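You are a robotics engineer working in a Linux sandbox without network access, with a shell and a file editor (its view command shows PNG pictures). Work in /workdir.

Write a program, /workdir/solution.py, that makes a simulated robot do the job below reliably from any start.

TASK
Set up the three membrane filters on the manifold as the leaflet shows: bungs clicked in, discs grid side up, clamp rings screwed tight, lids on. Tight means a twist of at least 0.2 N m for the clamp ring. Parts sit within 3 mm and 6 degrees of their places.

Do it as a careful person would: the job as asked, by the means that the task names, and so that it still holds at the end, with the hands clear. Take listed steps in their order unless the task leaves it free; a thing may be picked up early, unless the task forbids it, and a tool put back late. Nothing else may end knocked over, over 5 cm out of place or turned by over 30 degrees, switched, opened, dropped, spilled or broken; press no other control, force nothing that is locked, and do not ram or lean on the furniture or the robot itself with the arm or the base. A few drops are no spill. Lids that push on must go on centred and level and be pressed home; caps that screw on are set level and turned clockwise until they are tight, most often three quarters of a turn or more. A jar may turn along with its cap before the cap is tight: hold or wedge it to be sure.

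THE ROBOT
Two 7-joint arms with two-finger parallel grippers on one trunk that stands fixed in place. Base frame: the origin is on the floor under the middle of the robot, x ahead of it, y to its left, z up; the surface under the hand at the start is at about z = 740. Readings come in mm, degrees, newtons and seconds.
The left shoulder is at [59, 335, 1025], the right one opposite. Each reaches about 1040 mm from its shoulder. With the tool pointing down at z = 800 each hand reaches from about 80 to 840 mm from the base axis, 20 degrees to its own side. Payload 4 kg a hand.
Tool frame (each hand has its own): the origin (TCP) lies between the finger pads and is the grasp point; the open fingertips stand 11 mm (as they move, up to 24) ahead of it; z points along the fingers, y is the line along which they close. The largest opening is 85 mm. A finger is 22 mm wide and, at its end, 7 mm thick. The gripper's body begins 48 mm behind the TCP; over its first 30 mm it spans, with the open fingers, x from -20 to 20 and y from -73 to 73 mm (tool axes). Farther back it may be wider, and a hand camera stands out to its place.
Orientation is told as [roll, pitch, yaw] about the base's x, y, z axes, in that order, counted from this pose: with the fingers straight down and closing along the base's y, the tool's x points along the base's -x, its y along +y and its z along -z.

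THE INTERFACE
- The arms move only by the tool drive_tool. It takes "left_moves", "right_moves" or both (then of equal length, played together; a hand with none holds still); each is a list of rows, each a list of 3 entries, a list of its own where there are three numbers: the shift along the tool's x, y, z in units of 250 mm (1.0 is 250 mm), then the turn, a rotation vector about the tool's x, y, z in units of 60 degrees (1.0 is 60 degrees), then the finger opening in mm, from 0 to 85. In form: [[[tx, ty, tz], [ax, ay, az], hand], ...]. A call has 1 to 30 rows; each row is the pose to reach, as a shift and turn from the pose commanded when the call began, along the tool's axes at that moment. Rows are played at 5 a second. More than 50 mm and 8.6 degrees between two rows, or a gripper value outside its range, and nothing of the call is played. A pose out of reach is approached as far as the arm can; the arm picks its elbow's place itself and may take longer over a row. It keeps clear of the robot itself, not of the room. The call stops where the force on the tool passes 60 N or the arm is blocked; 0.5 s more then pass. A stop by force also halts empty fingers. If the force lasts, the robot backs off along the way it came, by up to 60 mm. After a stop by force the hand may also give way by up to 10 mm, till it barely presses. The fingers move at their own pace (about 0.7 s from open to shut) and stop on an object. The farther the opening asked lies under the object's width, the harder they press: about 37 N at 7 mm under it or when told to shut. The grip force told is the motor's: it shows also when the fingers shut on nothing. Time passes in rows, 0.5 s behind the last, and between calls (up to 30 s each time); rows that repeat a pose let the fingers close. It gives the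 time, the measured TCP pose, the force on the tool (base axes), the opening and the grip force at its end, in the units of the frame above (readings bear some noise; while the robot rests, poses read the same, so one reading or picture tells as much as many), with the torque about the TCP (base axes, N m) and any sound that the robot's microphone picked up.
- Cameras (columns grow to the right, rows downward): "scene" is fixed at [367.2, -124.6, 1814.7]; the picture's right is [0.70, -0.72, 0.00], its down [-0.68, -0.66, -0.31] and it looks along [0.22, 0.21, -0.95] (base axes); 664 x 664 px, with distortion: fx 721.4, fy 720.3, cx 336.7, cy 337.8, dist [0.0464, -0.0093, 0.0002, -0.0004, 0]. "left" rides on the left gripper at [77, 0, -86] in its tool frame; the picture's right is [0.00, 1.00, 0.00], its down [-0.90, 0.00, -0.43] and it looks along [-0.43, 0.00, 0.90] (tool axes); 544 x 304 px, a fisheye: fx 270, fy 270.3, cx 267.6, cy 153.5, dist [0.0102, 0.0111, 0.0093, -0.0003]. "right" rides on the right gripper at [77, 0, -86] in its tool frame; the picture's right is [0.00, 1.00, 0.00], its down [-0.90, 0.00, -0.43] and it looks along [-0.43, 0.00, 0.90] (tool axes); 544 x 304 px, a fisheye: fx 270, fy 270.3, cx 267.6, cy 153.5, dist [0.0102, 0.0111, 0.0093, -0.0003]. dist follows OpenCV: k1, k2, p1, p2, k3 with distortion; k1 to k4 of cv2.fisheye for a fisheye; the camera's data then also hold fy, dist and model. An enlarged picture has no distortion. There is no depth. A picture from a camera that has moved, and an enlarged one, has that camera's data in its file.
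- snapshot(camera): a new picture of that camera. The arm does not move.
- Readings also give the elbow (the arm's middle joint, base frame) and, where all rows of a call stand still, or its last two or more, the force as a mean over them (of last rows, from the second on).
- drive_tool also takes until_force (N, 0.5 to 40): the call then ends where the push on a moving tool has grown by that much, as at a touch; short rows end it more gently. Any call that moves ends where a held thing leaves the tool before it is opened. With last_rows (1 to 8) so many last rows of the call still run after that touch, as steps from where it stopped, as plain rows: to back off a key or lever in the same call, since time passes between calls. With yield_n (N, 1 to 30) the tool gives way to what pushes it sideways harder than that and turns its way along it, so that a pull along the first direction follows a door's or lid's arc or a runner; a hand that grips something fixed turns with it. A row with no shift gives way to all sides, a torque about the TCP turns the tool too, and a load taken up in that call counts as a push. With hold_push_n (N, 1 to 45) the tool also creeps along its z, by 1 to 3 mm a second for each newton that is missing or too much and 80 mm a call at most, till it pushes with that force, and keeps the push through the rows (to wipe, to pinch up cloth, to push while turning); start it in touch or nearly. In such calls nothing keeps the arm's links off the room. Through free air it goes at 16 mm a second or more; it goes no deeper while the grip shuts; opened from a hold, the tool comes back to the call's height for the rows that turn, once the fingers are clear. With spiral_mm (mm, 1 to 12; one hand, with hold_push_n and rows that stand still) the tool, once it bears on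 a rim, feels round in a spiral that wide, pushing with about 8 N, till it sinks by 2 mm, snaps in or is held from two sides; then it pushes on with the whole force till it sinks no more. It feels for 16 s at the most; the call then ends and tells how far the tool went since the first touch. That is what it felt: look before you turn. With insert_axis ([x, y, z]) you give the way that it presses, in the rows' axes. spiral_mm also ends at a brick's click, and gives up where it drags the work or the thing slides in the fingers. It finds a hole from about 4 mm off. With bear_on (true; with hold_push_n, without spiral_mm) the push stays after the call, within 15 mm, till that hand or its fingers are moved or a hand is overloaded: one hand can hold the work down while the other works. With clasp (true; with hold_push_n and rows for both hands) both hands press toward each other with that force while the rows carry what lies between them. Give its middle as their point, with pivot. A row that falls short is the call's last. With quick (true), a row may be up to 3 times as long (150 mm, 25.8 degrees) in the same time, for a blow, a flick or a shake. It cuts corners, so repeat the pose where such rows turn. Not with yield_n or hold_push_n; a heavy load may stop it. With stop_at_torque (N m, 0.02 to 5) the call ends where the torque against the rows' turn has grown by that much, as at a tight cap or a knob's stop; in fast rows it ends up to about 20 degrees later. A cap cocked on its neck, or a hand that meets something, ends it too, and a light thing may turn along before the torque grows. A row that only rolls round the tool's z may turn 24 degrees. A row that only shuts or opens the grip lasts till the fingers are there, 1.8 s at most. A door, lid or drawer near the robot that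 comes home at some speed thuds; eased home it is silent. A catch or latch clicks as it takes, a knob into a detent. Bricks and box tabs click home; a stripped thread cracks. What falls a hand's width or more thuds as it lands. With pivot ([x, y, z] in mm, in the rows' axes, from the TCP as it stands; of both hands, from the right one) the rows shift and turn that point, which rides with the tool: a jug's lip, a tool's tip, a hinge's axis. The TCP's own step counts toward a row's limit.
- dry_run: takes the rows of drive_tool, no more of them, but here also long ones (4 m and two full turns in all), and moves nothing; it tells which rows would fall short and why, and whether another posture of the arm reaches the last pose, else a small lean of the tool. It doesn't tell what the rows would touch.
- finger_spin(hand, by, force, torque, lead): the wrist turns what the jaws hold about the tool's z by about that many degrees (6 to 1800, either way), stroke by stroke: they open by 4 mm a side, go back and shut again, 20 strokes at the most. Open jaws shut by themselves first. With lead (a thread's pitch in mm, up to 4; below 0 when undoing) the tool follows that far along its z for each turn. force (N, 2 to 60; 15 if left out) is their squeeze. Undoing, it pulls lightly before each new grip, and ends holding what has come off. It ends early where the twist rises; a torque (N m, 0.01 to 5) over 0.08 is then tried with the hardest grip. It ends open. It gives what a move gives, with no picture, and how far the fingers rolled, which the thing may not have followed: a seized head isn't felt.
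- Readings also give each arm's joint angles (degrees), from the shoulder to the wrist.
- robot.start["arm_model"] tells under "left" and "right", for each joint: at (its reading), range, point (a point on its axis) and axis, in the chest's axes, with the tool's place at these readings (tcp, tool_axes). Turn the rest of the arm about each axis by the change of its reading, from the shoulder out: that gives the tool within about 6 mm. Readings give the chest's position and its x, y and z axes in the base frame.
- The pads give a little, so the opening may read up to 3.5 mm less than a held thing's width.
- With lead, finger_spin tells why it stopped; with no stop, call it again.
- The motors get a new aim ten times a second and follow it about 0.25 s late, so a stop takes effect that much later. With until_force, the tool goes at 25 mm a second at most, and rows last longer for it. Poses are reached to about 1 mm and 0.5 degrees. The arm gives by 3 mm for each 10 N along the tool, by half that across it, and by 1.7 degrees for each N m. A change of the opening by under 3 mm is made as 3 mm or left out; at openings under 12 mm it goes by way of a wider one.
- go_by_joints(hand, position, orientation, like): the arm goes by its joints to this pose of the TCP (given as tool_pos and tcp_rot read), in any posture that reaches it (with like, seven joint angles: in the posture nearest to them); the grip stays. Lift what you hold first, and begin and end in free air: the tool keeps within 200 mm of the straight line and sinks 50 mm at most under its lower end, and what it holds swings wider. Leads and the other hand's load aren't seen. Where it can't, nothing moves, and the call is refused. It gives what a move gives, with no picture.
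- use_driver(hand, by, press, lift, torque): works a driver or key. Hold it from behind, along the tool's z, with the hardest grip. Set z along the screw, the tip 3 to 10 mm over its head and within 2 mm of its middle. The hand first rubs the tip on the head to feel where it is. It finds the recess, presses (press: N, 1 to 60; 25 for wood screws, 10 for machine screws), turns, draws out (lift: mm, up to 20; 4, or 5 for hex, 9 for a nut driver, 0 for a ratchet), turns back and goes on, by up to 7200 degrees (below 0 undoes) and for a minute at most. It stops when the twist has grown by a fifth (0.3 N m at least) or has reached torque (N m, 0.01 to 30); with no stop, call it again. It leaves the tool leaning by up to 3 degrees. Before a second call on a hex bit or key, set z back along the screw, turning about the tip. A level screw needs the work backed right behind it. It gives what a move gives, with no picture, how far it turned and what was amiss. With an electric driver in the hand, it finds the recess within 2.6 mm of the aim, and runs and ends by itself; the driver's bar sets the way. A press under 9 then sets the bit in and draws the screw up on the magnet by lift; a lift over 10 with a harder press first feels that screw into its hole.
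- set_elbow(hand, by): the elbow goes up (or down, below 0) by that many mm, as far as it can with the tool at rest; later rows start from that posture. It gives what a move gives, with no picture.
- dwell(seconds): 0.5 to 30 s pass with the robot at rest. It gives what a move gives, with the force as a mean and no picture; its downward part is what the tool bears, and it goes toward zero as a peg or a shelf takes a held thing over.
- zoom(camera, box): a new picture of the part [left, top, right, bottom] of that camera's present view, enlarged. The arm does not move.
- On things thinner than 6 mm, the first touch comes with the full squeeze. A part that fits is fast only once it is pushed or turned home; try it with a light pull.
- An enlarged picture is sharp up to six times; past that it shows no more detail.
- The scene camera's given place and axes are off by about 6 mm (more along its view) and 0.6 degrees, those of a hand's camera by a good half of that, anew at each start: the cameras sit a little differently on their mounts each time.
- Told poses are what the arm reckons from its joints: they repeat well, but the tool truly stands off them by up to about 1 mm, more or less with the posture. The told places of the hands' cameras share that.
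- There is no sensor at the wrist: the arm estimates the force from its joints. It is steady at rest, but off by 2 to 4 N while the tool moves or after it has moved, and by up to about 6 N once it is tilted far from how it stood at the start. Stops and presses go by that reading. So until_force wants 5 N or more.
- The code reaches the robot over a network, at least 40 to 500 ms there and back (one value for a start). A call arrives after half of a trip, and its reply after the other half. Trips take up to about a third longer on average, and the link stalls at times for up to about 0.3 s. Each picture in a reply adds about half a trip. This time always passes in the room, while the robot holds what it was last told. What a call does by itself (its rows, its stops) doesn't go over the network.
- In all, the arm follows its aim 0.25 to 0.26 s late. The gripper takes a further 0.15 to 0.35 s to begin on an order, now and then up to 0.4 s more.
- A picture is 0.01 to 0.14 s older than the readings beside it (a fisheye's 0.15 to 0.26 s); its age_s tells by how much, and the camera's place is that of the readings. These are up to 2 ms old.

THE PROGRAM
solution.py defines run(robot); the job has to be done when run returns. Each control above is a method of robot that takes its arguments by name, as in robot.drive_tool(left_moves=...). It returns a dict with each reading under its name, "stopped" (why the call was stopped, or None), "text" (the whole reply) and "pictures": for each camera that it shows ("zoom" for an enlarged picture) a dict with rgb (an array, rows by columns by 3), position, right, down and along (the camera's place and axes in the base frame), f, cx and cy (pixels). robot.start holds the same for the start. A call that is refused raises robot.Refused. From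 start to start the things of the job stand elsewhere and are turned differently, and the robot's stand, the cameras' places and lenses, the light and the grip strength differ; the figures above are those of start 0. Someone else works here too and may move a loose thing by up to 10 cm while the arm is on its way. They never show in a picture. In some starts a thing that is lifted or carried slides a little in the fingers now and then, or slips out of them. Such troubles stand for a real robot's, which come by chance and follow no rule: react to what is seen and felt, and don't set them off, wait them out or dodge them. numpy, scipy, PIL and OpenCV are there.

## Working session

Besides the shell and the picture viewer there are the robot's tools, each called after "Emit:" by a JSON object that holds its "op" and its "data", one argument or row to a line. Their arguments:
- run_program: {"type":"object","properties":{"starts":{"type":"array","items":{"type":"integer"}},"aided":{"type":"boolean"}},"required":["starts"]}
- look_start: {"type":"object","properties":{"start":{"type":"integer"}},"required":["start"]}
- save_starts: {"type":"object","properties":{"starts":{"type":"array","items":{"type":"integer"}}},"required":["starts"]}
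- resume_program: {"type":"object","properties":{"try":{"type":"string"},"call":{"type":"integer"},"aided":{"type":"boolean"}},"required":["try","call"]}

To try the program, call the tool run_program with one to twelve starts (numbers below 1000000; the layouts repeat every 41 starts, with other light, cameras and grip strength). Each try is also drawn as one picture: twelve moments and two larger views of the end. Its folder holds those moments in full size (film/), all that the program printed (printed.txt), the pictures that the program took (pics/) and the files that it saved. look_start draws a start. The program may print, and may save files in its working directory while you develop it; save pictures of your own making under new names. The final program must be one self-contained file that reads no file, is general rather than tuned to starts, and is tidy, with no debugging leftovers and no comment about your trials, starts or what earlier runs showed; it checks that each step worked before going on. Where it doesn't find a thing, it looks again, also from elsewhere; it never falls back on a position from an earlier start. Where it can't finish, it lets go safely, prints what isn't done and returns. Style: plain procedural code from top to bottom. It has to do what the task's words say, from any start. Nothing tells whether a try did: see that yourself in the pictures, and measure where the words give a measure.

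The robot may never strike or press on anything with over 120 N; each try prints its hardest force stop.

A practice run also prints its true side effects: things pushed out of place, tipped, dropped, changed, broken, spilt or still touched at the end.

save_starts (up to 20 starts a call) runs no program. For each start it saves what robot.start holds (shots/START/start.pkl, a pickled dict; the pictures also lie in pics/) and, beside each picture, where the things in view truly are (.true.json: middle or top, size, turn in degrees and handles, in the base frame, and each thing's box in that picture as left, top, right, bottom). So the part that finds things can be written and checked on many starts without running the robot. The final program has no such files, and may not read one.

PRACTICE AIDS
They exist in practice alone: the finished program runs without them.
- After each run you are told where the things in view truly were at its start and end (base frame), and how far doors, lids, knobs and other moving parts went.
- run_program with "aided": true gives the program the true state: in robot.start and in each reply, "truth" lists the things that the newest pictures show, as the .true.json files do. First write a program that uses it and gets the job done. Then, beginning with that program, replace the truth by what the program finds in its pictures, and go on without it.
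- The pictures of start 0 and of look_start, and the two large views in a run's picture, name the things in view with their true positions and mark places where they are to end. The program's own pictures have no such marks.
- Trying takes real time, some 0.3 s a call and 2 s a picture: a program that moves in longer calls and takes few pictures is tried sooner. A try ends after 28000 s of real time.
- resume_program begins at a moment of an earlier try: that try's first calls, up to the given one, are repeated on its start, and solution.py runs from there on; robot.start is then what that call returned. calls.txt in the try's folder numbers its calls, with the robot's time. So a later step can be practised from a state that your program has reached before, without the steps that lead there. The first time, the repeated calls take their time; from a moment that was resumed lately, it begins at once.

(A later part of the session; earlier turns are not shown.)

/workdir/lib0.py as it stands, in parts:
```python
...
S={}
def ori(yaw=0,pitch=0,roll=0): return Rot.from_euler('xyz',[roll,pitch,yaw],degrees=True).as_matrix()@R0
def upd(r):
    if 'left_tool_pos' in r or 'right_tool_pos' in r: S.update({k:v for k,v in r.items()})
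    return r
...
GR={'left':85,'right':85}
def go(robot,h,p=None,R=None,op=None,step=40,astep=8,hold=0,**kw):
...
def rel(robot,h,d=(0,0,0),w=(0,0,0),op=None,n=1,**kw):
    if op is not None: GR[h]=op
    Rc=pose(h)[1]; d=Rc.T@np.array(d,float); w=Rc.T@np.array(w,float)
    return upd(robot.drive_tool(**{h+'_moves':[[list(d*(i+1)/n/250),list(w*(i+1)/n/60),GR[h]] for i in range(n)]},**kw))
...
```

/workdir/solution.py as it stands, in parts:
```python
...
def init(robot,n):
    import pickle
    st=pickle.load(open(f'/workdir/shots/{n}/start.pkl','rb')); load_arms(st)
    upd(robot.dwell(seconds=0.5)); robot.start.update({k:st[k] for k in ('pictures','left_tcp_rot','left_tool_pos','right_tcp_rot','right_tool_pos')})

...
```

```bash
cd /workdir && ls && cat lib0.py && cat exp.py && cat geo.py truth.py mont.py
```

```text
exp.py
geo.py
lib0.py
m1.png
m2.png
m3.png
mont.py
pics
runs
shots
solution.py
start0
truth.py
import numpy as np, cv2, time
from scipy.spatial.transform import Rotation as Rot
R0=np.diag([-1.,1,-1])
S={}
def ori(yaw=0,pitch=0,roll=0): return Rot.from_euler('xyz',[roll,pitch,yaw],degrees=True).as_matrix()@R0
def upd(r):
    if 'left_tool_pos' in r or 'right_tool_pos' in r: S.update({k:v for k,v in r.items()})
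    return r
def pose(h): 
    r=S[h+'_tcp_rot']; return np.array(S[h+'_tool_pos'],float), ori(r[2],r[1],r[0])
def show(h,tag=''):
    print(tag,'t',S['t'],h,S[h+'_tool_pos'],S[h+'_tcp_rot'],'F',S[h+'_wrist_force'],'T',S[h+'_ft_torque'],'op',S[h+'_opening'],S[h+'_finger_force'],'q',S[h+'_joint angles'],'el',S[h+'_elbow'],'stop',S['stopped'])
GR={'left':85,'right':85}
def go(robot,h,p=None,R=None,op=None,step=40,astep=8,hold=0,**kw):
    if op is not None: GR[h]=op
    while True:
        p0,Rc=pose(h)
        if p is None: p=p0
        if R is None: R=Rc
        d=Rc.T@(np.array(p,float)-p0); w=Rot.from_matrix(Rc.T@R).as_rotvec(degrees=True)
        n=max(1,int(np.ceil(max(np.linalg.norm(d)/step,np.linalg.norm(w)/astep))))
        m=min(n,30-hold)
        rows=[[list(d*(i+1)/n/250),list(w*(i+1)/n/60),GR[h]] for i in range(m)]
        rows+=[rows[-1]]*hold
        r=upd(robot.drive_tool(**{h+'_moves':rows},**kw))
        if m==n or r['stopped']: return r
def tilt(yaw,lean):
    return ori(yaw)@Rot.from_euler('y',lean,degrees=True).as_matrix()
def fish(pic,X):
    c=(np.atleast_2d(np.array(X,float))-pic['position'])@np.array([pic['right'],pic['down'],pic['along']]).T
    r=np.hypot(c[:,0],c[:,1])+1e-9; th=np.arctan2(r,c[:,2]); k=pic['dist']
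    td=th*(1+k[0]*th**2+k[1]*th**4+k[2]*th**6+k[3]*th**8)
    return np.c_[pic['f']*td*c[:,0]/r+pic['cx'],pic['fy']*td*c[:,1]/r+pic['cy']]
def campic(robot,h):
    p0=robot.start['pictures'][h]; r=robot.start[h+'_tcp_rot']; Rs=ori(r[2],r[1],r[0]); ps=np.array(robot.start[h+'_tool_pos'])
    p,R=pose(h); T=R@Rs.T; q=dict(p0)
    q['position']=p+T@(p0['position']-ps)
    for k in ('right','down','along'): q[k]=T@p0[k]
    return q
def zoomat(robot,h,X,half):
    pic=campic(robot,h); uv=fish(pic,X)[0]; d=np.linalg.norm(np.array(X)-pic['position']); s=half/d*pic['f']
    b=[max(0,uv[0]-s),max(0,uv[1]-s),min(544,uv[0]+s),min(304,uv[1]+s)]
    return robot.zoom(camera=h,box=[int(x) for x in b])
def zscene(robot,X,half):
    pic=robot.start['pictures']['scene']; c=np.array([pic['right'],pic['down'],pic['along']])@(np.array(X)-pic['position'])
    uv=cv2.projectPoints(c[None],np.zeros(3),np.zeros(3),np.array([[pic['f'],0,pic['cx']],[0,pic['fy'],pic['cy']],[0,0,1]]),np.array(pic['dist'],float))[0].ravel()
    s=half/c[2]*pic['f']
    b=[max(0,uv[0]-s),max(0,uv[1]-s),min(664,uv[0]+s),min(664,uv[1]+s)]
    return robot.zoom(camera='scene',box=[int(x) for x in b])

ARM={}
def skewrot(a,t):
    c,s=np.cos(t),np.sin(t); x,y,z=a
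    return c*np.eye(3)+s*np.array([[0,-z,y],[z,0,-x],[-y,x,0]])+(1-c)*np.outer(a,a)
def load_arms(st):
    for h in ('left','right'):
        m=st['arm_model'][h]; o=np.array(st['chest position']); A=np.array(st['chest axes'])
        ax=np.array(m['axis'])@A; ax/=np.linalg.norm(ax,axis=1)[:,None]
        ARM[h]=dict(at=np.array(m['at']),rng=np.array(m['range']),pt=o+np.array(m['point'])@A,ax=ax,tcp=o+np.array(m['tcp'])@A,R=Rot.from_matrix((np.array(m['tool_axes'])@A).T).as_matrix())
def fk(h,q):
    m=ARM[h]; R=np.eye(3); t=np.zeros(3); P=[];A=[]
    for i in range(7):
        P.append(R@m['pt'][i]+t); A.append(R@m['ax'][i])
        r=skewrot(m['ax'][i],np.radians(q[i]-m['at'][i])); t=t+R@(m['pt'][i]-r@m['pt'][i]); R=R@r
    return R@m['tcp']+t,R@m['R'],np.array(P),np.array(A)
def jac(p,P,A): return np.vstack([np.cross(A,p-P).T,A.T*200])
def ik(h,p,R,q3=0):
    m=ARM[h]; w=np.array(p)-309*R[:,2]; d=w-np.array([*m['pt'][0][:2],m['pt'][1][2]]); L=np.linalg.norm(d)
    if L>734: return None
    az=np.degrees(np.arctan2(d[1],d[0])); q4=np.degrees(np.arccos((L*L-421**2-314**2)/(2*421*314)))
    q2=np.degrees(np.arccos(d[2]/L)-np.arccos((L*L+421**2-314**2)/(2*421*L)))
    q=np.array([az*m['ax'][0][2],q2,q3,q4,0,max(20,180-q2-q4),0.]); free=[0,1,3,4,5,6]
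    Rc=fk(h,q)[1]; x=Rc.T@R[:,0]; q[6]=np.degrees(np.arctan2(x[1],x[0]))*np.sign(m['ax'][6]@m['R'][:,2])
    for it in range(40):
        pc,Rc,P,A=fk(h,q); e=np.r_[p-pc,200*Rot.from_matrix(R@Rc.T).as_rotvec()]
        if np.linalg.norm(e)<0.05: break
        J=jac(pc,P,A)[:,free]; dq=np.degrees(np.linalg.solve(J.T@J+25*np.eye(6),J.T@e)); q[free]+=dq*min(1,25/np.abs(dq).max())
    else: return None
    q=(q+180)%360-180
    return q
def jgo(robot,h,p,R,q3=0):
    q=ik(h,np.array(p,float),R,q3); e=Rot.from_matrix(R@R0.T).as_euler('xyz',degrees=True)
    r=upd(robot.go_by_joints(hand=h,position=[float(x) for x in p],orientation=[float(x) for x in e],like=[float(x) for x in q]))
    pass
    return r
def tip(op): return -32.6+np.sqrt(57.15**2-(op/2-5.5)**2)
def brief(h,tag=''):
    ex=[l[:60] for l in S['text'].split('\n') if not l.startswith(('t:','left_','right_','chest','left joints','right joints'))]
    print(tag,'t',S['t'],S[h+'_tool_pos'],S[h+'_tcp_rot'],'F',S[h+'_wrist_force'],'T',S[h+'_ft_torque'],'op',S[h+'_opening'],S[h+'_finger_force'],ex if ex else '')
def rel(robot,h,d=(0,0,0),w=(0,0,0),op=None,n=1,**kw):
    if op is not None: GR[h]=op
    Rc=pose(h)[1]; d=Rc.T@np.array(d,float); w=Rc.T@np.array(w,float)
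    return upd(robot.drive_tool(**{h+'_moves':[[list(d*(i+1)/n/250),list(w*(i+1)/n/60),GR[h]] for i in range(n)]},**kw))
def tr(robot,name=''):
    r=robot.snapshot(camera='scene')
    print('   truth',[(t['name'],t['centre'],t['yaw'],t['tilt'],t['foot_top_z']) for t in r['truth'] if t['centre'][2]>776 or t['name']=='filter manifold'])
def pick(robot,h,xy,ztip,w,R,sq=3):
    z=ztip+tip(w)
    jgo(robot,h,[*xy,980],R)
    go(robot,h,[*xy,z+70],R,op=w+16)
    go(robot,h,[*xy,z],R,step=20,hold=2); go(robot,h,[*xy,z],R); brief(h,'down')
    rel(robot,h,op=w-sq); brief(h,'grip')
    go(robot,h,[*xy,z+20],R,step=10); brief(h,'lift')
    go(robot,h,[*xy,980],R,step=30); brief(h,'lift')
def over(robot,h,xy,z0,R):
    jgo(robot,h,[*xy,980],R)
    go(robot,h,[*xy,z0],R,step=20,hold=2); go(robot,h,[*xy,z0],R); brief(h,'over')
def leave(robot,h,w,xy,z):
    rel(robot,h,op=w+10); brief(h,'open')
    go(robot,h,[*xy,980],step=30)
    zscene(robot,[*xy,z],60); tr(robot)
def show(*a): pass


def init(robot,n):
    import pickle
    st=pickle.load(open(f'/workdir/shots/{n}/start.pkl','rb')); load_arms(st)
    upd(robot.dwell(seconds=0.5)); robot.start.update({k:st[k] for k in ('pictures','left_tcp_rot','left_tool_pos','right_tcp_rot','right_tool_pos')})

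def tr(robot,name=''):
    r=robot.snapshot(camera='scene')
    print('   truth',[(t['name'].split()[-1],t['centre'],t['yaw'],t['tilt']) for t in r['truth'] if t['centre'][2]>776 or t['name']=='filter manifold'])

def ik2(h,p,R):
    rng=np.random.default_rng(0); best=None; m=ARM[h]
    for k in range(60):
        q=np.array([0,30,0,90,0,-40,0.])+rng.normal(0,1,7)*[40,20,30,20,50,30,80]
        for it in range(60):
            pc,Rc,P,A=fk(h,q); e=np.r_[p-pc,200*Rot.from_matrix(R@Rc.T).as_rotvec()]
            if np.linalg.norm(e)<0.05: break
            J=jac(pc,P,A); dq=np.degrees(J.T@np.linalg.solve(J@J.T+25*np.eye(6),e)); q+=dq*min(1,25/np.abs(dq).max())
        else: continue
        q=(q+180)%360-180
        if (q<m['rng'][:,0]+10).any() or (q>m['rng'][:,1]-10).any(): continue
        c=abs(q[2])+0.3*abs(q[4])+0.3*abs(q[6])+0.3*abs(q[0])
        if best is None or c<best[0]: best=(c,q)
    return best[1]
def jgo2(robot,h,p,R):
    q=ik2(h,np.array(p,float),R); e=Rot.from_matrix(R@R0.T).as_euler('xyz',degrees=True)
    upd(robot.go_by_joints(hand=h,position=[float(x) for x in p],orientation=[float(x) for x in e],like=[float(x) for x in q])); print(q.round(),S[h+'_joint angles'])
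def run(robot):
    init(robot,10)
    h='left'; s=np.array([570.5,217,0]); GR[h]=68
    go(robot,h,[*s[:2],980],ori(180))
    Rr=tilt(200,82); c=s+[0,0,826]-Rr[:,2]*13
    jgo2(robot,'right',c-Rr[:,2]*90+[0,0,100],Rr); brief('right')
    go(robot,'right',c-Rr[:,2]*60,Rr,op=56,hold=2); brief('right'); zoomat(robot,'right',s+[0,0,840],50)
    go(robot,'right',c,Rr,step=15,hold=2);  go(robot,'right',c,Rr); brief('right')
    rel(robot,'right',op=34); brief('right')
    go(robot,h,[*s[:2],879],ori(220),step=20,hold=2); brief(h); 
    robot.snapshot(camera='scene'); zscene(robot,[*s[:2],880],100); robot.snapshot(camera='right')
    for k in range(8):
        rel(robot,h,op=53); 
        for i in range(4):
            rel(robot,h,d=(0,0,-0.1),w=(0,0,-20),n=4,stop_at_torque=0.35); print(k,i,S['left_tool_pos'][2],S['left_tcp_rot'][2],S['left_wrist_force'][2],S['left_ft_torque'][2],S['right_ft_torque'][2],S['left_opening'],S['left_finger_force'],(S['stopped'] or '')[:60],[l for l in S['text'].split('\n') if 'heard' in l or 'reach' in l])
            if S['stopped']: break
        st=S['stopped']
        tr(robot)
        if st: break
        rel(robot,h,op=66)
        go(robot,h,[*s[:2],879],ori(220))
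    zscene(robot,[*s[:2],870],60); robot.snapshot(camera='right')
import numpy as np, cv2, json
def K(p): return np.array([[p['f'],0,p['cx']],[0,p.get('fy',p['f']),p['cy']],[0,0,1.]])
def Rm(p):
    R=np.array([p['right'],p['down'],p['along']],float); u,s,v=np.linalg.svd(R); return u@v
def project(p,X):
    X=np.atleast_2d(np.asarray(X,float)); c=(X-np.array(p['position']))@Rm(p).T
    m=p.get('model')
    if m=='fisheye':
        r=np.hypot(c[:,0],c[:,1])+1e-9; th=np.arctan2(r,c[:,2]); k=p['dist']
        td=th*(1+k[0]*th**2+k[1]*th**4+k[2]*th**6+k[3]*th**8)
        return np.c_[p['f']*td*c[:,0]/r+p['cx'],p['fy']*td*c[:,1]/r+p['cy']]
    d=np.array(p.get('dist',np.zeros(5)),float)
    return cv2.projectPoints(c,np.zeros(3),np.zeros(3),K(p),d)[0].reshape(-1,2)
def rays(p,uv):
    uv=np.atleast_2d(np.asarray(uv,float)).reshape(-1,1,2)
    m=p.get('model')
    if m=='fisheye': n=cv2.fisheye.undistortPoints(uv,K(p),np.array(p['dist'],float))
    else: n=cv2.undistortPoints(uv,K(p),np.array(p.get('dist',np.zeros(5)),float))
    n=n.reshape(-1,2); d=np.c_[n,np.ones(len(n))]@Rm(p); return d/np.linalg.norm(d,axis=1)[:,None]
def onz(p,uv,z):
    d=rays(p,uv); o=np.array(p['position']); return o+d*((z-o[2])/d[:,2])[:,None]
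def load(path):
    p=json.load(open(path.replace('.png','.json'))); p['rgb']=cv2.imread(path)[:,:,::-1].copy(); return p
def ortho(p,x0,x1,y0,y1,z,res=1.):
    xs=np.arange(x1,x0,-res); ys=np.arange(y1,y0,-res)
    X,Y=np.meshgrid(xs,ys,indexing='ij'); P=np.c_[X.ravel(),Y.ravel(),np.full(X.size,z)]
    uv=project(p,P).astype(np.float32).reshape(*X.shape,2)
    return cv2.remap(p['rgb'],uv[...,0],uv[...,1],cv2.INTER_LINEAR)
def grid(im,x0,x1,y0,y1,res=1.,step=100):
    im=im.copy()
    for x in range(int(np.ceil(x0/step))*step,int(x1),step):
        r=int((x1-x)/res); cv2.line(im,(0,r),(im.shape[1],r),(0,255,0),1); cv2.putText(im,str(x),(0,r-2),0,.4,(255,255,0))
    for y in range(int(np.ceil(y0/step))*step,int(y1),step):
        c=int((y1-y)/res); cv2.line(im,(c,0),(c,im.shape[0]),(0,255,0),1); cv2.putText(im,str(y),(c+2,10),0,.4,(255,255,0))
    return im
import json, pickle, numpy as np
def things(s):
    out=[]
    for c in ('scene','left','right'):
        for t in json.load(open(f'/workdir/shots/{s}/pics/000_{c}.true.json'))['things']:
            if not any(o['name']==t['name'] and o['centre']==t['centre'] for o in out): out.append(t)
    return out
def start(s): return pickle.load(open(f'/workdir/shots/{s}/start.pkl','rb'))
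import sys
from PIL import Image, ImageDraw
def mont(out, files, cols=3, size=None):
    ims=[Image.open(f).convert('RGB') for f in files]
    if size: ims=[im.resize((size,int(size*im.height/im.width)),Image.LANCZOS) for im in ims]
    w=max(i.width for i in ims);h=max(i.height for i in ims)
    rows=(len(ims)+cols-1)//cols
    W=Image.new('RGB',(w*cols,h*rows))
    for i,im in enumerate(ims):
        W.paste(im,((i%cols)*w,(i//cols)*h))
        ImageDraw.Draw(W).text(((i%cols)*w+3,(i//cols)*h+3),'/'.join(files[i].split('/')[-3:]),fill=(255,255,0))
    W.save(out)
if __name__=='__main__':
    mont(sys.argv[1],sys.argv[4:],int(sys.argv[2]),int(sys.argv[3]) or None)
```

View /workdir/start0/pics/000_scene.png

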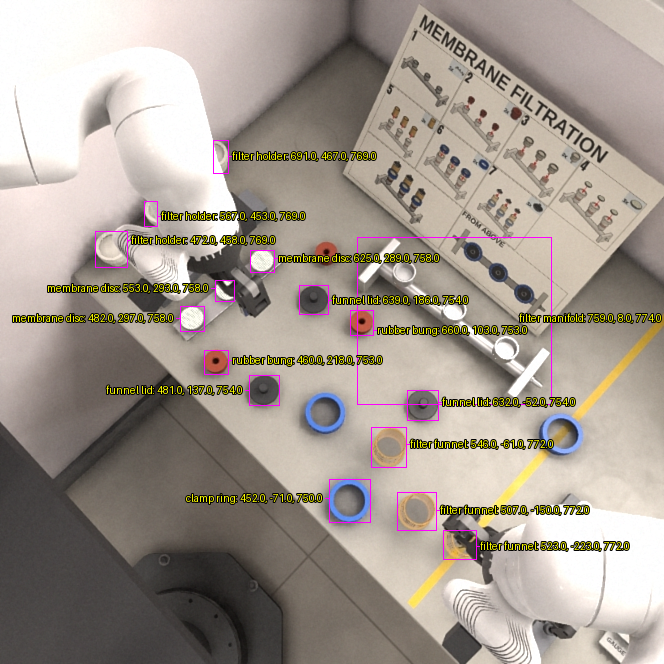

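```bash
cd /workdir && ls runs runs/010_start10/pics | head -80; cat runs/010_start10/printed.txt | cut -c1-330 | tail -40; python3 mont.py m1.png 3 500 runs/010_start10/pics/{139_zoom,144_scene,145_zoom,146_right,168_zoom,169_right}.png; tail -40 runs/010_start10/calls.txt
```

```text
runs:
003_start0
004_start10
005_start10
006_start10
007_start10
008_start10
009_start10
010_start10

runs/010_start10/pics:
132_zoom.json
132_zoom.png
139_zoom.json
139_zoom.png
144_scene.json
144_scene.png
145_zoom.json
145_zoom.png
146_right.json
146_right.png
152_scene.json
152_scene.png
161_scene.json
161_scene.png
167_scene.json
167_scene.png
168_zoom.json
168_zoom.png
169_right.json
169_right.png
[ 72.  52.  -0. 110. -56. -72.  15.] [72.5, 52.0, -0.1, 110.5, -55.9, -71.6, 14.6]
 t 212.6 [474.4, 182.3, 940.3] [-0.4, 81.9, -160.4] F [2.9, 0.8, 2.2] T [0.53, 0.54, -0.2] op 85.2 0.0 
 t 214.5 [503.0, 191.6, 836.5] [-0.6, 81.9, -160.6] F [3.0, 0.5, 2.1] T [0.41, 0.66, -0.17] op 56.4 0.0 
 t 218.1 [558.4, 212.7, 827.9] [-1.1, 81.9, -161.0] F [1.9, -0.9, 2.4] T [0.31, 0.57, 0.14] op 56.4 0.1 
 t 220.1 [558.3, 212.4, 827.9] [-0.8, 81.9, -160.7] F [2.2, -0.9, 2.6] T [0.32, 0.59, 0.2] op 39.6 28.2 
 t 222.6 [570.3, 217.5, 879.1] [-0.2, -0.3, -139.8] F [-0.4, 0.5, 1.5] T [-0.28, -0.13, 0.15] op 68.4 0.0 
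0 0 879.4 -159.8 3.0 0.04 0.15 58.4 25.1  []
0 1 879.2 -179.7 1.2 0.14 0.14 58.4 25.3  []
0 2 879.1 160.0 2.0 0.18 -0.14 58.4 25.0  []
0 3 879.0 140.1 1.0 -0.02 -0.14 58.4 25.2  []
   truth [('manifold', [570.0, 122.0, 774.0], -90.0, 0), ('holder', [571.0, 217.0, 825.0], 115.0, 0), ('funnel', [570.0, 217.0, 886.0], -178.0, 0), ('ring', [571.0, 217.0, 859.0], -167.0, 0), ('bung', [570.0, 217.0, 807.0], 157.0, 0)]
1 0 878.8 -159.8 0.5 0.14 -0.1 57.6 22.7  []
1 1 878.7 -180.0 1.1 0.0 -0.1 57.6 22.5  []
1 2 878.6 160.1 -0.5 0.02 -0.04 57.6 21.9  []
1 3 878.5 140.3 1.5 0.17 -0.08 57.6 21.9  []
   truth [('manifold', [570.0, 122.0, 774.0], -90.0, 0), ('holder', [571.0, 217.0, 825.0], 115.0, 0), ('funnel', [570.0, 218.0, 886.0], -178.0, 0), ('ring', [571.0, 217.0, 859.0], 113.0, 0), ('bung', [570.0, 217.0, 807.0], 157.0, 0)]
2 0 879.2 -160.3 0.7 -0.15 -0.11 58.9 29.4  []
2 1 879.1 -179.4 1.1 0.18 -0.03 58.9 29.4 stopped in row 4 (left hand): the torque grew by the amount  []
   truth [('manifold', [570.0, 122.0, 774.0], -90.0, 0), ('holder', [571.0, 217.0, 825.0], 115.0, 0), ('funnel', [570.0, 218.0, 886.0], -177.0, 0), ('ring', [571.0, 217.0, 859.0], 74.0, 0), ('bung', [570.0, 217.0, 807.0], 157.0, 0)]
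98 192.6 s dwell
99 193.8 s drive_tool
100 195.3 s drive_tool
101 197.0 s drive_tool
102 197.3 s snapshot
103 197.8 s zoom
104 199.4 s dwell
105 202.6 s drive_tool
106 212.6 s go_by_joints
107 214.5 s drive_tool
108 214.8 s zoom
109 217.1 s drive_tool
110 218.1 s drive_tool
111 220.1 s drive_tool
112 222.6 s drive_tool
113 222.9 s snapshot
114 223.4 s zoom
115 223.9 s snapshot
116 225.7 s drive_tool
117 227.4 s drive_tool
118 229.0 s drive_tool
119 230.7 s drive_tool
120 232.3 s drive_tool
121 232.7 s snapshot
122 234.3 s drive_tool
123 237.1 s drive_tool
124 238.6 s drive_tool
125 240.2 s drive_tool
126 241.8 s drive_tool
127 243.5 s drive_tool
128 245.2 s drive_tool
129 245.5 s snapshot
130 247.1 s drive_tool
131 250.0 s drive_tool
132 251.4 s drive_tool
133 253.1 s drive_tool
134 255.0 s drive_tool
135 255.3 s snapshot
136 255.9 s zoom
137 256.4 s snapshot
```

View /workdir/m1.png

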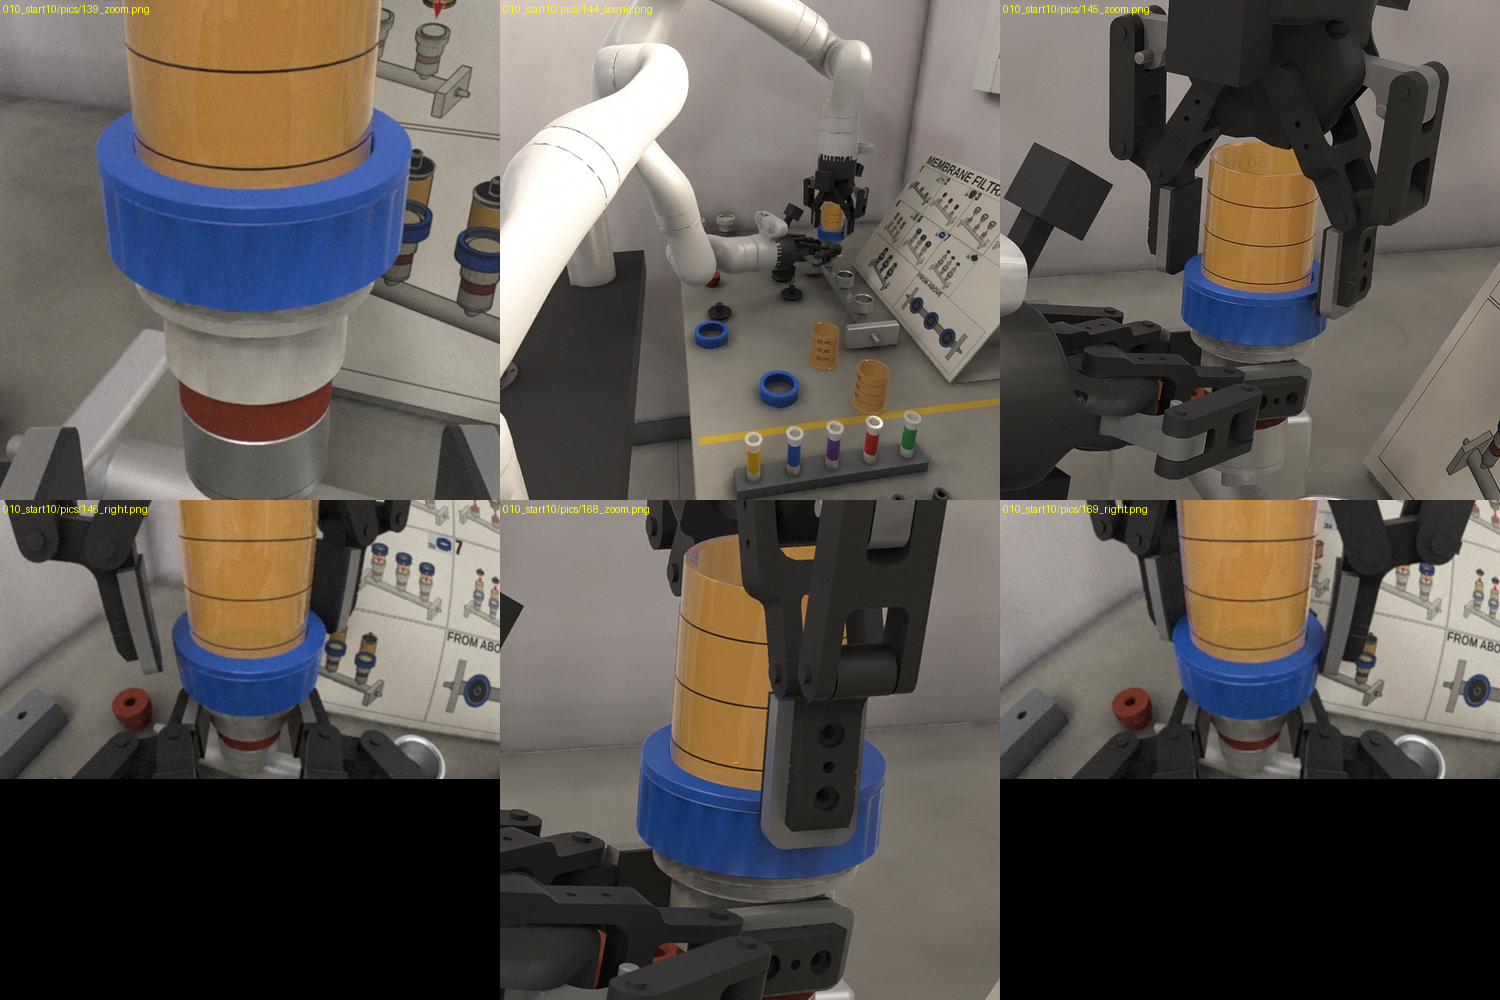

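```bash
cd /workdir && python3 - <<'E'
s=open('exp.py').read()
i=s.index('def run(robot):')
open('expbase.py','w').write(s[:i])
E
cat > exp.py <<'E'
def yaws(robot):
    r=robot.snapshot(camera='right')
    return [(t['name'].split()[-1],t['centre'][2],t['yaw']) for t in r['truth'] if t['centre'][2]>776]
def run(robot):
    init(robot,10)
    h='left'; s=np.array([570.5,217,0]); GR[h]=53; GR['right']=34
    for k in range(3):
        r=upd(robot.dwell(seconds=2)); print('rest',S['left_ft_torque'],S['right_ft_torque'])
    for k in range(5):
        rel(robot,h,op=66); go(robot,h,[*s[:2],879],ori(230)); rel(robot,h,op=53)
        for i in range(6):
            rel(robot,h,d=(0,0,-0.05),w=(0,0,-15),n=3); a=S['left_ft_torque'][2]
            ex=[l for l in S['text'].split('\n') if 'heard' in l or 'reach' in l]
            upd(robot.dwell(seconds=2))
            print(k,i,S['left_tcp_rot'][2],S['left_wrist_force'][2],'T',a,S['left_ft_torque'][2],S['right_ft_torque'][2],S['left_opening'],S['left_finger_force'],ex,yaws(robot) if i%2 else '')
            if abs(S['left_ft_torque'][2])>0.8: return
E
cat lib0.py expbase.py exp.py > solution.py
```

```text
(no output)
```

Emit:
{"op": "resume_program", "data": {
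  "try": "runs/010_start10",
  "call": 137,
  "aided": true
}}

```text
start 10: the program ran to its end; ended at 435 s after 94 calls; force stops 0; side effects: mf holder0 is still touched; mf ring0 is still touched; picture: runs/011_start10/film.png
truly, at the start (base frame, mm): filter manifold middle [570.0, 122.0, 774.0], turned -90.0 degrees; filter holder middle [625.0, 432.0, 769.0], turned 151.0 degrees; membrane disc middle [323.0, 340.0, 758.0], turned -90.0 degrees; filter funnel middle [405.0, 133.0, 772.0], turned -175.0 degrees; funnel lid middle [320.0, 122.0, 754.0], turned -180.0 degrees; filter holder middle [381.0, 514.0, 769.0], turned 113.0 degrees; membrane disc middle [395.0, 340.0, 758.0], turned -90.0 degrees; filter funnel middle [474.0, -50.0, 772.0], turned -25.0 degrees; funnel lid middle [474.0, 248.0, 754.0], turned -130.0 degrees; filter holder middle [300.0, 505.0, 769.0], turned 117.0 degrees; membrane disc middle [467.0, 340.0, 758.0], turned -90.0 degrees; filter funnel middle [509.0, -154.0, 772.0], turned -98.0 degrees; funnel lid middle [475.0, 166.0, 754.0], turned -10.0 degrees; rubber bung middle [317.0, 248.0, 753.0], turned 73.0 degrees; clamp ring middle [380.0, -2.0, 750.0], turned -84.0 degrees; rubber bung middle [403.0, 203.0, 753.0], turned 163.0 degrees
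truly, at the end (base frame, mm): filter manifold middle [570.0, 122.0, 774.0], turned -90.0 degrees; filter holder middle [571.0, 217.0, 825.0], turned 116.0 degrees; membrane disc middle [323.0, 340.0, 758.0], turned -90.0 degrees; filter funnel middle [570.0, 217.0, 886.0], turned -177.0 degrees; funnel lid middle [320.0, 122.0, 754.0], turned -180.0 degrees; filter holder middle [381.0, 514.0, 769.0], turned 113.0 degrees; membrane disc middle [395.0, 340.0, 758.0], turned -90.0 degrees; filter funnel middle [474.0, -50.0, 772.0], turned -25.0 degrees; funnel lid middle [474.0, 248.0, 754.0], turned -130.0 degrees; filter holder middle [300.0, 505.0, 769.0], turned 117.0 degrees; filter funnel middle [509.0, -154.0, 772.0], turned -98.0 degrees; funnel lid middle [475.0, 166.0, 754.0], turned -10.0 degrees; rubber bung middle [317.0, 248.0, 753.0], turned 73.0 degrees; clamp ring middle [571.0, 217.0, 855.0], turned -15.0 degrees; rubber bung middle [570.0, 217.0, 807.0], turned 157.0 degrees; clamp ring middle [384.0, -110.0, 750.0], turned -154.0 degrees
0 4 155.1 1.6 T 0.18 0.17 -0.05 58.0 25.0 [] 
0 5 140.0 2.1 T -0.01 -0.02 -0.01 58.0 24.2 [] [('holder', 825.0, 115.0), ('funnel', 886.0, -177.0), ('ring', 858.0, -16.0), ('bung', 807.0, 157.0)]
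1 0 -144.9 1.3 T 0.16 0.14 0.01 58.0 28.1 [] 
1 1 -159.9 0.9 T 0.02 0.0 -0.01 58.0 27.8 [] [('holder', 825.0, 115.0), ('funnel', 886.0, -177.0), ('ring', 858.0, -46.0), ('bung', 807.0, 157.0)]
1 2 -174.9 0.6 T 0.0 -0.02 0.02 58.0 27.9 [] 
1 3 170.2 1.8 T -0.01 -0.02 -0.04 58.0 27.8 [] [('holder', 825.0, 115.0), ('funnel', 886.0, -177.0), ('ring', 858.0, -75.0), ('bung', 807.0, 157.0)]
1 4 155.1 0.3 T 0.07 0.07 0.06 58.0 27.7 [] 
1 5 140.0 1.3 T 0.09 0.09 0.02 58.0 27.6 [] [('holder', 825.0, 115.0), ('funnel', 886.0, -177.0), ('ring', 857.0, -105.0), ('bung', 807.0, 157.0)]
2 0 -144.9 0.8 T 0.12 0.09 0.05 58.0 23.4 [] 
2 1 -159.8 1.3 T 0.02 0.02 0.06 58.0 23.0 [] [('holder', 825.0, 116.0), ('funnel', 886.0, -177.0), ('ring', 857.0, -135.0), ('bung', 807.0, 157.0)]
2 2 -174.8 0.9 T 0.06 0.06 0.04 58.0 23.4 [] 
2 3 170.1 0.9 T 0.05 0.03 0.03 58.0 23.1 [] [('holder', 825.0, 116.0), ('funnel', 886.0, -177.0), ('ring', 857.0, -165.0), ('bung', 807.0, 157.0)]
2 4 155.3 1.5 T 0.08 0.08 0.06 58.0 23.3 [] 
2 5 140.3 0.9 T 0.09 0.07 0.05 58.0 23.3 [] [('holder', 825.0, 116.0), ('funnel', 886.0, -177.0), ('ring', 857.0, 165.0), ('bung', 807.0, 157.0)]
3 0 -144.8 1.0 T 0.2 0.2 0.05 58.0 23.2 [] 
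3 1 -159.8 0.9 T 0.07 0.07 0.05 58.0 23.0 [] [('holder', 825.0, 116.0), ('funnel', 886.0, -177.0), ('ring', 856.0, 135.0), ('bung', 807.0, 157.0)]
3 2 -174.8 0.7 T 0.15 0.14 0.07 58.0 23.5 [] 
3 3 170.3 0.7 T -0.06 -0.07 0.07 58.0 23.1 [] [('holder', 825.0, 116.0), ('funnel', 886.0, -177.0), ('ring', 856.0, 105.0), ('bung', 807.0, 157.0)]
3 4 155.2 1.7 T 0.08 0.07 0.07 58.0 23.3 [] 
3 5 140.2 1.3 T 0.03 0.01 0.07 58.0 23.3 [] [('holder', 825.0, 116.0), ('funnel', 886.0, -177.0), ('ring', 856.0, 75.0), ('bung', 807.0, 157.0)]
4 0 -144.7 1.9 T 0.12 0.12 0.14 58.0 22.7 [] 
4 1 -159.7 1.3 T 0.12 0.11 0.13 58.0 24.0 [] [('holder', 825.0, 116.0), ('funnel', 886.0, -177.0), ('ring', 856.0, 45.0), ('bung', 807.0, 157.0)]
4 2 -175.0 1.1 T 0.01 0.0 0.14 58.0 23.9 [] 
4 3 170.0 0.9 T 0.02 0.01 0.14 58.0 23.3 [] [('holder', 825.0, 116.0), ('funnel', 886.0, -177.0), ('ring', 856.0, 15.0), ('bung', 807.0, 157.0)]
4 4 155.3 1.5 T 0.04 0.03 0.11 58.0 23.7 [] 
4 5 140.3 1.0 T 0.11 0.1 0.07 58.0 23.5 [] [('holder', 825.0, 116.0), ('funnel', 886.0, -177.0), ('ring', 855.0, -15.0), ('bung', 807.0, 157.0)]
```

```bash
cd /workdir && tail -3 runs/011_start10/calls.txt; cat > exp.py <<'E'
def yaws(robot):
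    r=robot.snapshot(camera='right')
    return [(t['name'].split()[-1],t['centre'][2],t['yaw']) for t in r['truth'] if t['centre'][2]>776]
def run(robot):
    init(robot,10)
    h='left'; s=np.array([570.5,217,0]); GR[h]=53; GR['right']=34
    for k in range(4):
        rel(robot,h,op=66); go(robot,h,[*s[:2],878],ori(230)); rel(robot,h,op=53)
        for i in range(6):
            rel(robot,h,d=(0,0,-0.1),w=(0,0,-15),n=3); a=S['left_ft_torque'][2]
            ex=[l for l in S['text'].split('\n') if 'heard' in l or 'reach' in l]
            print(k,i,S['left_tcp_rot'][2],S['left_wrist_force'][2],'T',a,S['right_ft_torque'][2],S['left_opening'],S['left_finger_force'],ex,yaws(robot) if i%2 or a>0.25 else '')
            if a>0.4: N[0]+=1
            if N[0]>5: return
N=[0]
E
cat lib0.py expbase.py exp.py > solution.py
```

```text
229 431.1 s drive_tool
230 434.0 s dwell
231 434.3 s snapshot
```

Emit:
{"op": "resume_program", "data": {
  "try": "runs/011_start10",
  "call": 231,
  "aided": true
}}

```text
start 10: the program ran to its end; ended at 503 s after 49 calls; force stops 0; side effects: mf holder0 is still touched; mf ring0 is still touched; picture: runs/012_start10/film.png
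truly, at the start (base frame, mm): filter manifold middle [570.0, 122.0, 774.0], turned -90.0 degrees; filter holder middle [625.0, 432.0, 769.0], turned 151.0 degrees; membrane disc middle [323.0, 340.0, 758.0], turned -90.0 degrees; filter funnel middle [405.0, 133.0, 772.0], turned -175.0 degrees; funnel lid middle [320.0, 122.0, 754.0], turned -180.0 degrees; filter holder middle [381.0, 514.0, 769.0], turned 113.0 degrees; membrane disc middle [395.0, 340.0, 758.0], turned -90.0 degrees; filter funnel middle [474.0, -50.0, 772.0], turned -25.0 degrees; funnel lid middle [474.0, 248.0, 754.0], turned -130.0 degrees; filter holder middle [300.0, 505.0, 769.0], turned 117.0 degrees; membrane disc middle [467.0, 340.0, 758.0], turned -90.0 degrees; filter funnel middle [509.0, -154.0, 772.0], turned -98.0 degrees; funnel lid middle [475.0, 166.0, 754.0], turned -10.0 degrees; rubber bung middle [317.0, 248.0, 753.0], turned 73.0 degrees; clamp ring middle [380.0, -2.0, 750.0], turned -84.0 degrees; rubber bung middle [403.0, 203.0, 753.0], turned 163.0 degrees
truly, at the end (base frame, mm): filter manifold middle [570.0, 122.0, 774.0], turned -90.0 degrees; filter holder middle [570.0, 217.0, 825.0], turned 116.0 degrees; filter funnel middle [570.0, 218.0, 886.0], turned -177.0 degrees; funnel lid middle [320.0, 122.0, 754.0], turned -180.0 degrees; filter holder middle [381.0, 514.0, 769.0], turned 113.0 degrees; filter funnel middle [474.0, -50.0, 772.0], turned -25.0 degrees; funnel lid middle [474.0, 248.0, 754.0], turned -130.0 degrees; filter holder middle [300.0, 505.0, 769.0], turned 117.0 degrees; filter funnel middle [509.0, -154.0, 772.0], turned -98.0 degrees; funnel lid middle [475.0, 166.0, 754.0], turned -10.0 degrees; rubber bung middle [317.0,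 248.0, 753.0], turned 73.0 degrees; clamp ring middle [571.0, 217.0, 853.0], turned -13.0 degrees; rubber bung middle [570.0, 217.0, 807.0], turned 157.0 degrees; clamp ring middle [384.0, -110.0, 750.0], turned -154.0 degrees; rubber bung middle [584.0, 330.0, 753.0], turned 23.0 degrees; clamp ring middle [297.0, 47.0, 750.0], turned -162.0 degrees
0 0 -145.0 1.0 T -0.02 0.12 58.0 22.8 [] 
0 1 -160.2 1.3 T -0.06 0.13 58.0 22.6 [] [('holder', 825.0, 116.0), ('funnel', 886.0, -177.0), ('ring', 855.0, -44.0), ('bung', 807.0, 157.0)]
0 2 -175.0 0.5 T 0.06 0.16 58.0 23.1 [] 
0 3 170.0 1.3 T 0.02 0.13 58.0 22.5 [] [('holder', 825.0, 116.0), ('funnel', 886.0, -177.0), ('ring', 855.0, -74.0), ('bung', 807.0, 157.0)]
0 4 155.1 1.6 T -0.05 0.12 58.0 22.1 [] 
0 5 140.1 1.8 T -0.07 0.12 58.0 22.7 [] [('holder', 825.0, 116.0), ('funnel', 886.0, -177.0), ('ring', 855.0, -104.0), ('bung', 807.0, 157.0)]
1 0 -144.9 2.2 T -0.01 0.09 58.0 22.8 [] 
1 1 -159.9 1.0 T -0.07 0.1 58.0 23.3 [] [('holder', 825.0, 116.0), ('funnel', 886.0, -177.0), ('ring', 855.0, -134.0), ('bung', 807.0, 157.0)]
1 2 -174.8 0.7 T 0.11 0.1 58.0 22.9 [] 
1 3 170.2 1.2 T 0.1 0.08 58.0 23.5 [] [('holder', 825.0, 116.0), ('funnel', 886.0, -177.0), ('ring', 854.0, -164.0), ('bung', 807.0, 157.0)]
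1 4 154.9 1.1 T 0.11 0.1 58.0 23.3 [] 
1 5 140.1 1.3 T 0.19 0.09 58.0 23.0 [] [('holder', 825.0, 116.0), ('funnel', 886.0, -177.0), ('ring', 854.0, 166.0), ('bung', 807.0, 157.0)]
2 0 -145.1 3.1 T 0.19 0.18 58.0 22.4 [] 
2 1 -159.9 3.4 T 0.09 0.19 58.0 22.3 [] [('holder', 825.0, 116.0), ('funnel', 886.0, -177.0), ('ring', 854.0, 136.0), ('bung', 807.0, 157.0)]
2 2 -174.8 4.4 T -0.12 0.19 58.0 22.2 [] 
2 3 169.9 4.7 T 0.07 0.18 58.0 21.9 [] [('holder', 825.0, 116.0), ('funnel', 886.0, -177.0), ('ring', 854.0, 106.0), ('bung', 807.0, 157.0)]
2 4 155.0 4.1 T 0.08 0.18 58.0 22.1 [] 
2 5 140.2 4.5 T 0.06 0.16 58.0 22.2 [] [('holder', 825.0, 116.0), ('funnel', 886.0, -177.0), ('ring', 853.0, 76.0), ('bung', 807.0, 157.0)]
3 0 -145.2 1.4 T 0.08 0.17 57.6 21.9 [] 
3 1 -160.3 1.4 T -0.03 0.2 57.6 21.7 [] [('holder', 825.0, 116.0), ('funnel', 886.0, -177.0), ('ring', 853.0, 47.0), ('bung', 807.0, 157.0)]
3 2 -175.2 0.7 T 0.0 0.17 57.6 22.0 [] 
3 3 169.9 0.4 T -0.02 0.19 57.6 21.4 [] [('holder', 825.0, 116.0), ('funnel', 886.0, -177.0), ('ring', 853.0, 17.0), ('bung', 807.0, 157.0)]
3 4 154.8 1.7 T 0.08 0.16 57.6 22.2 [] 
3 5 139.8 0.2 T 0.06 0.19 57.6 21.7 [] [('holder', 825.0, 116.0), ('funnel', 886.0, -177.0), ('ring', 853.0, -13.0), ('bung', 807.0, 157.0)]
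```

```bash
cd /workdir && tail -1 runs/012_start10/calls.txt; sed -i 's/\[\*s\[:2\],878\]/[*s[:2],877]/' exp.py; cat lib0.py expbase.py exp.py > solution.py
```

```text
280 502.3 s snapshot
```

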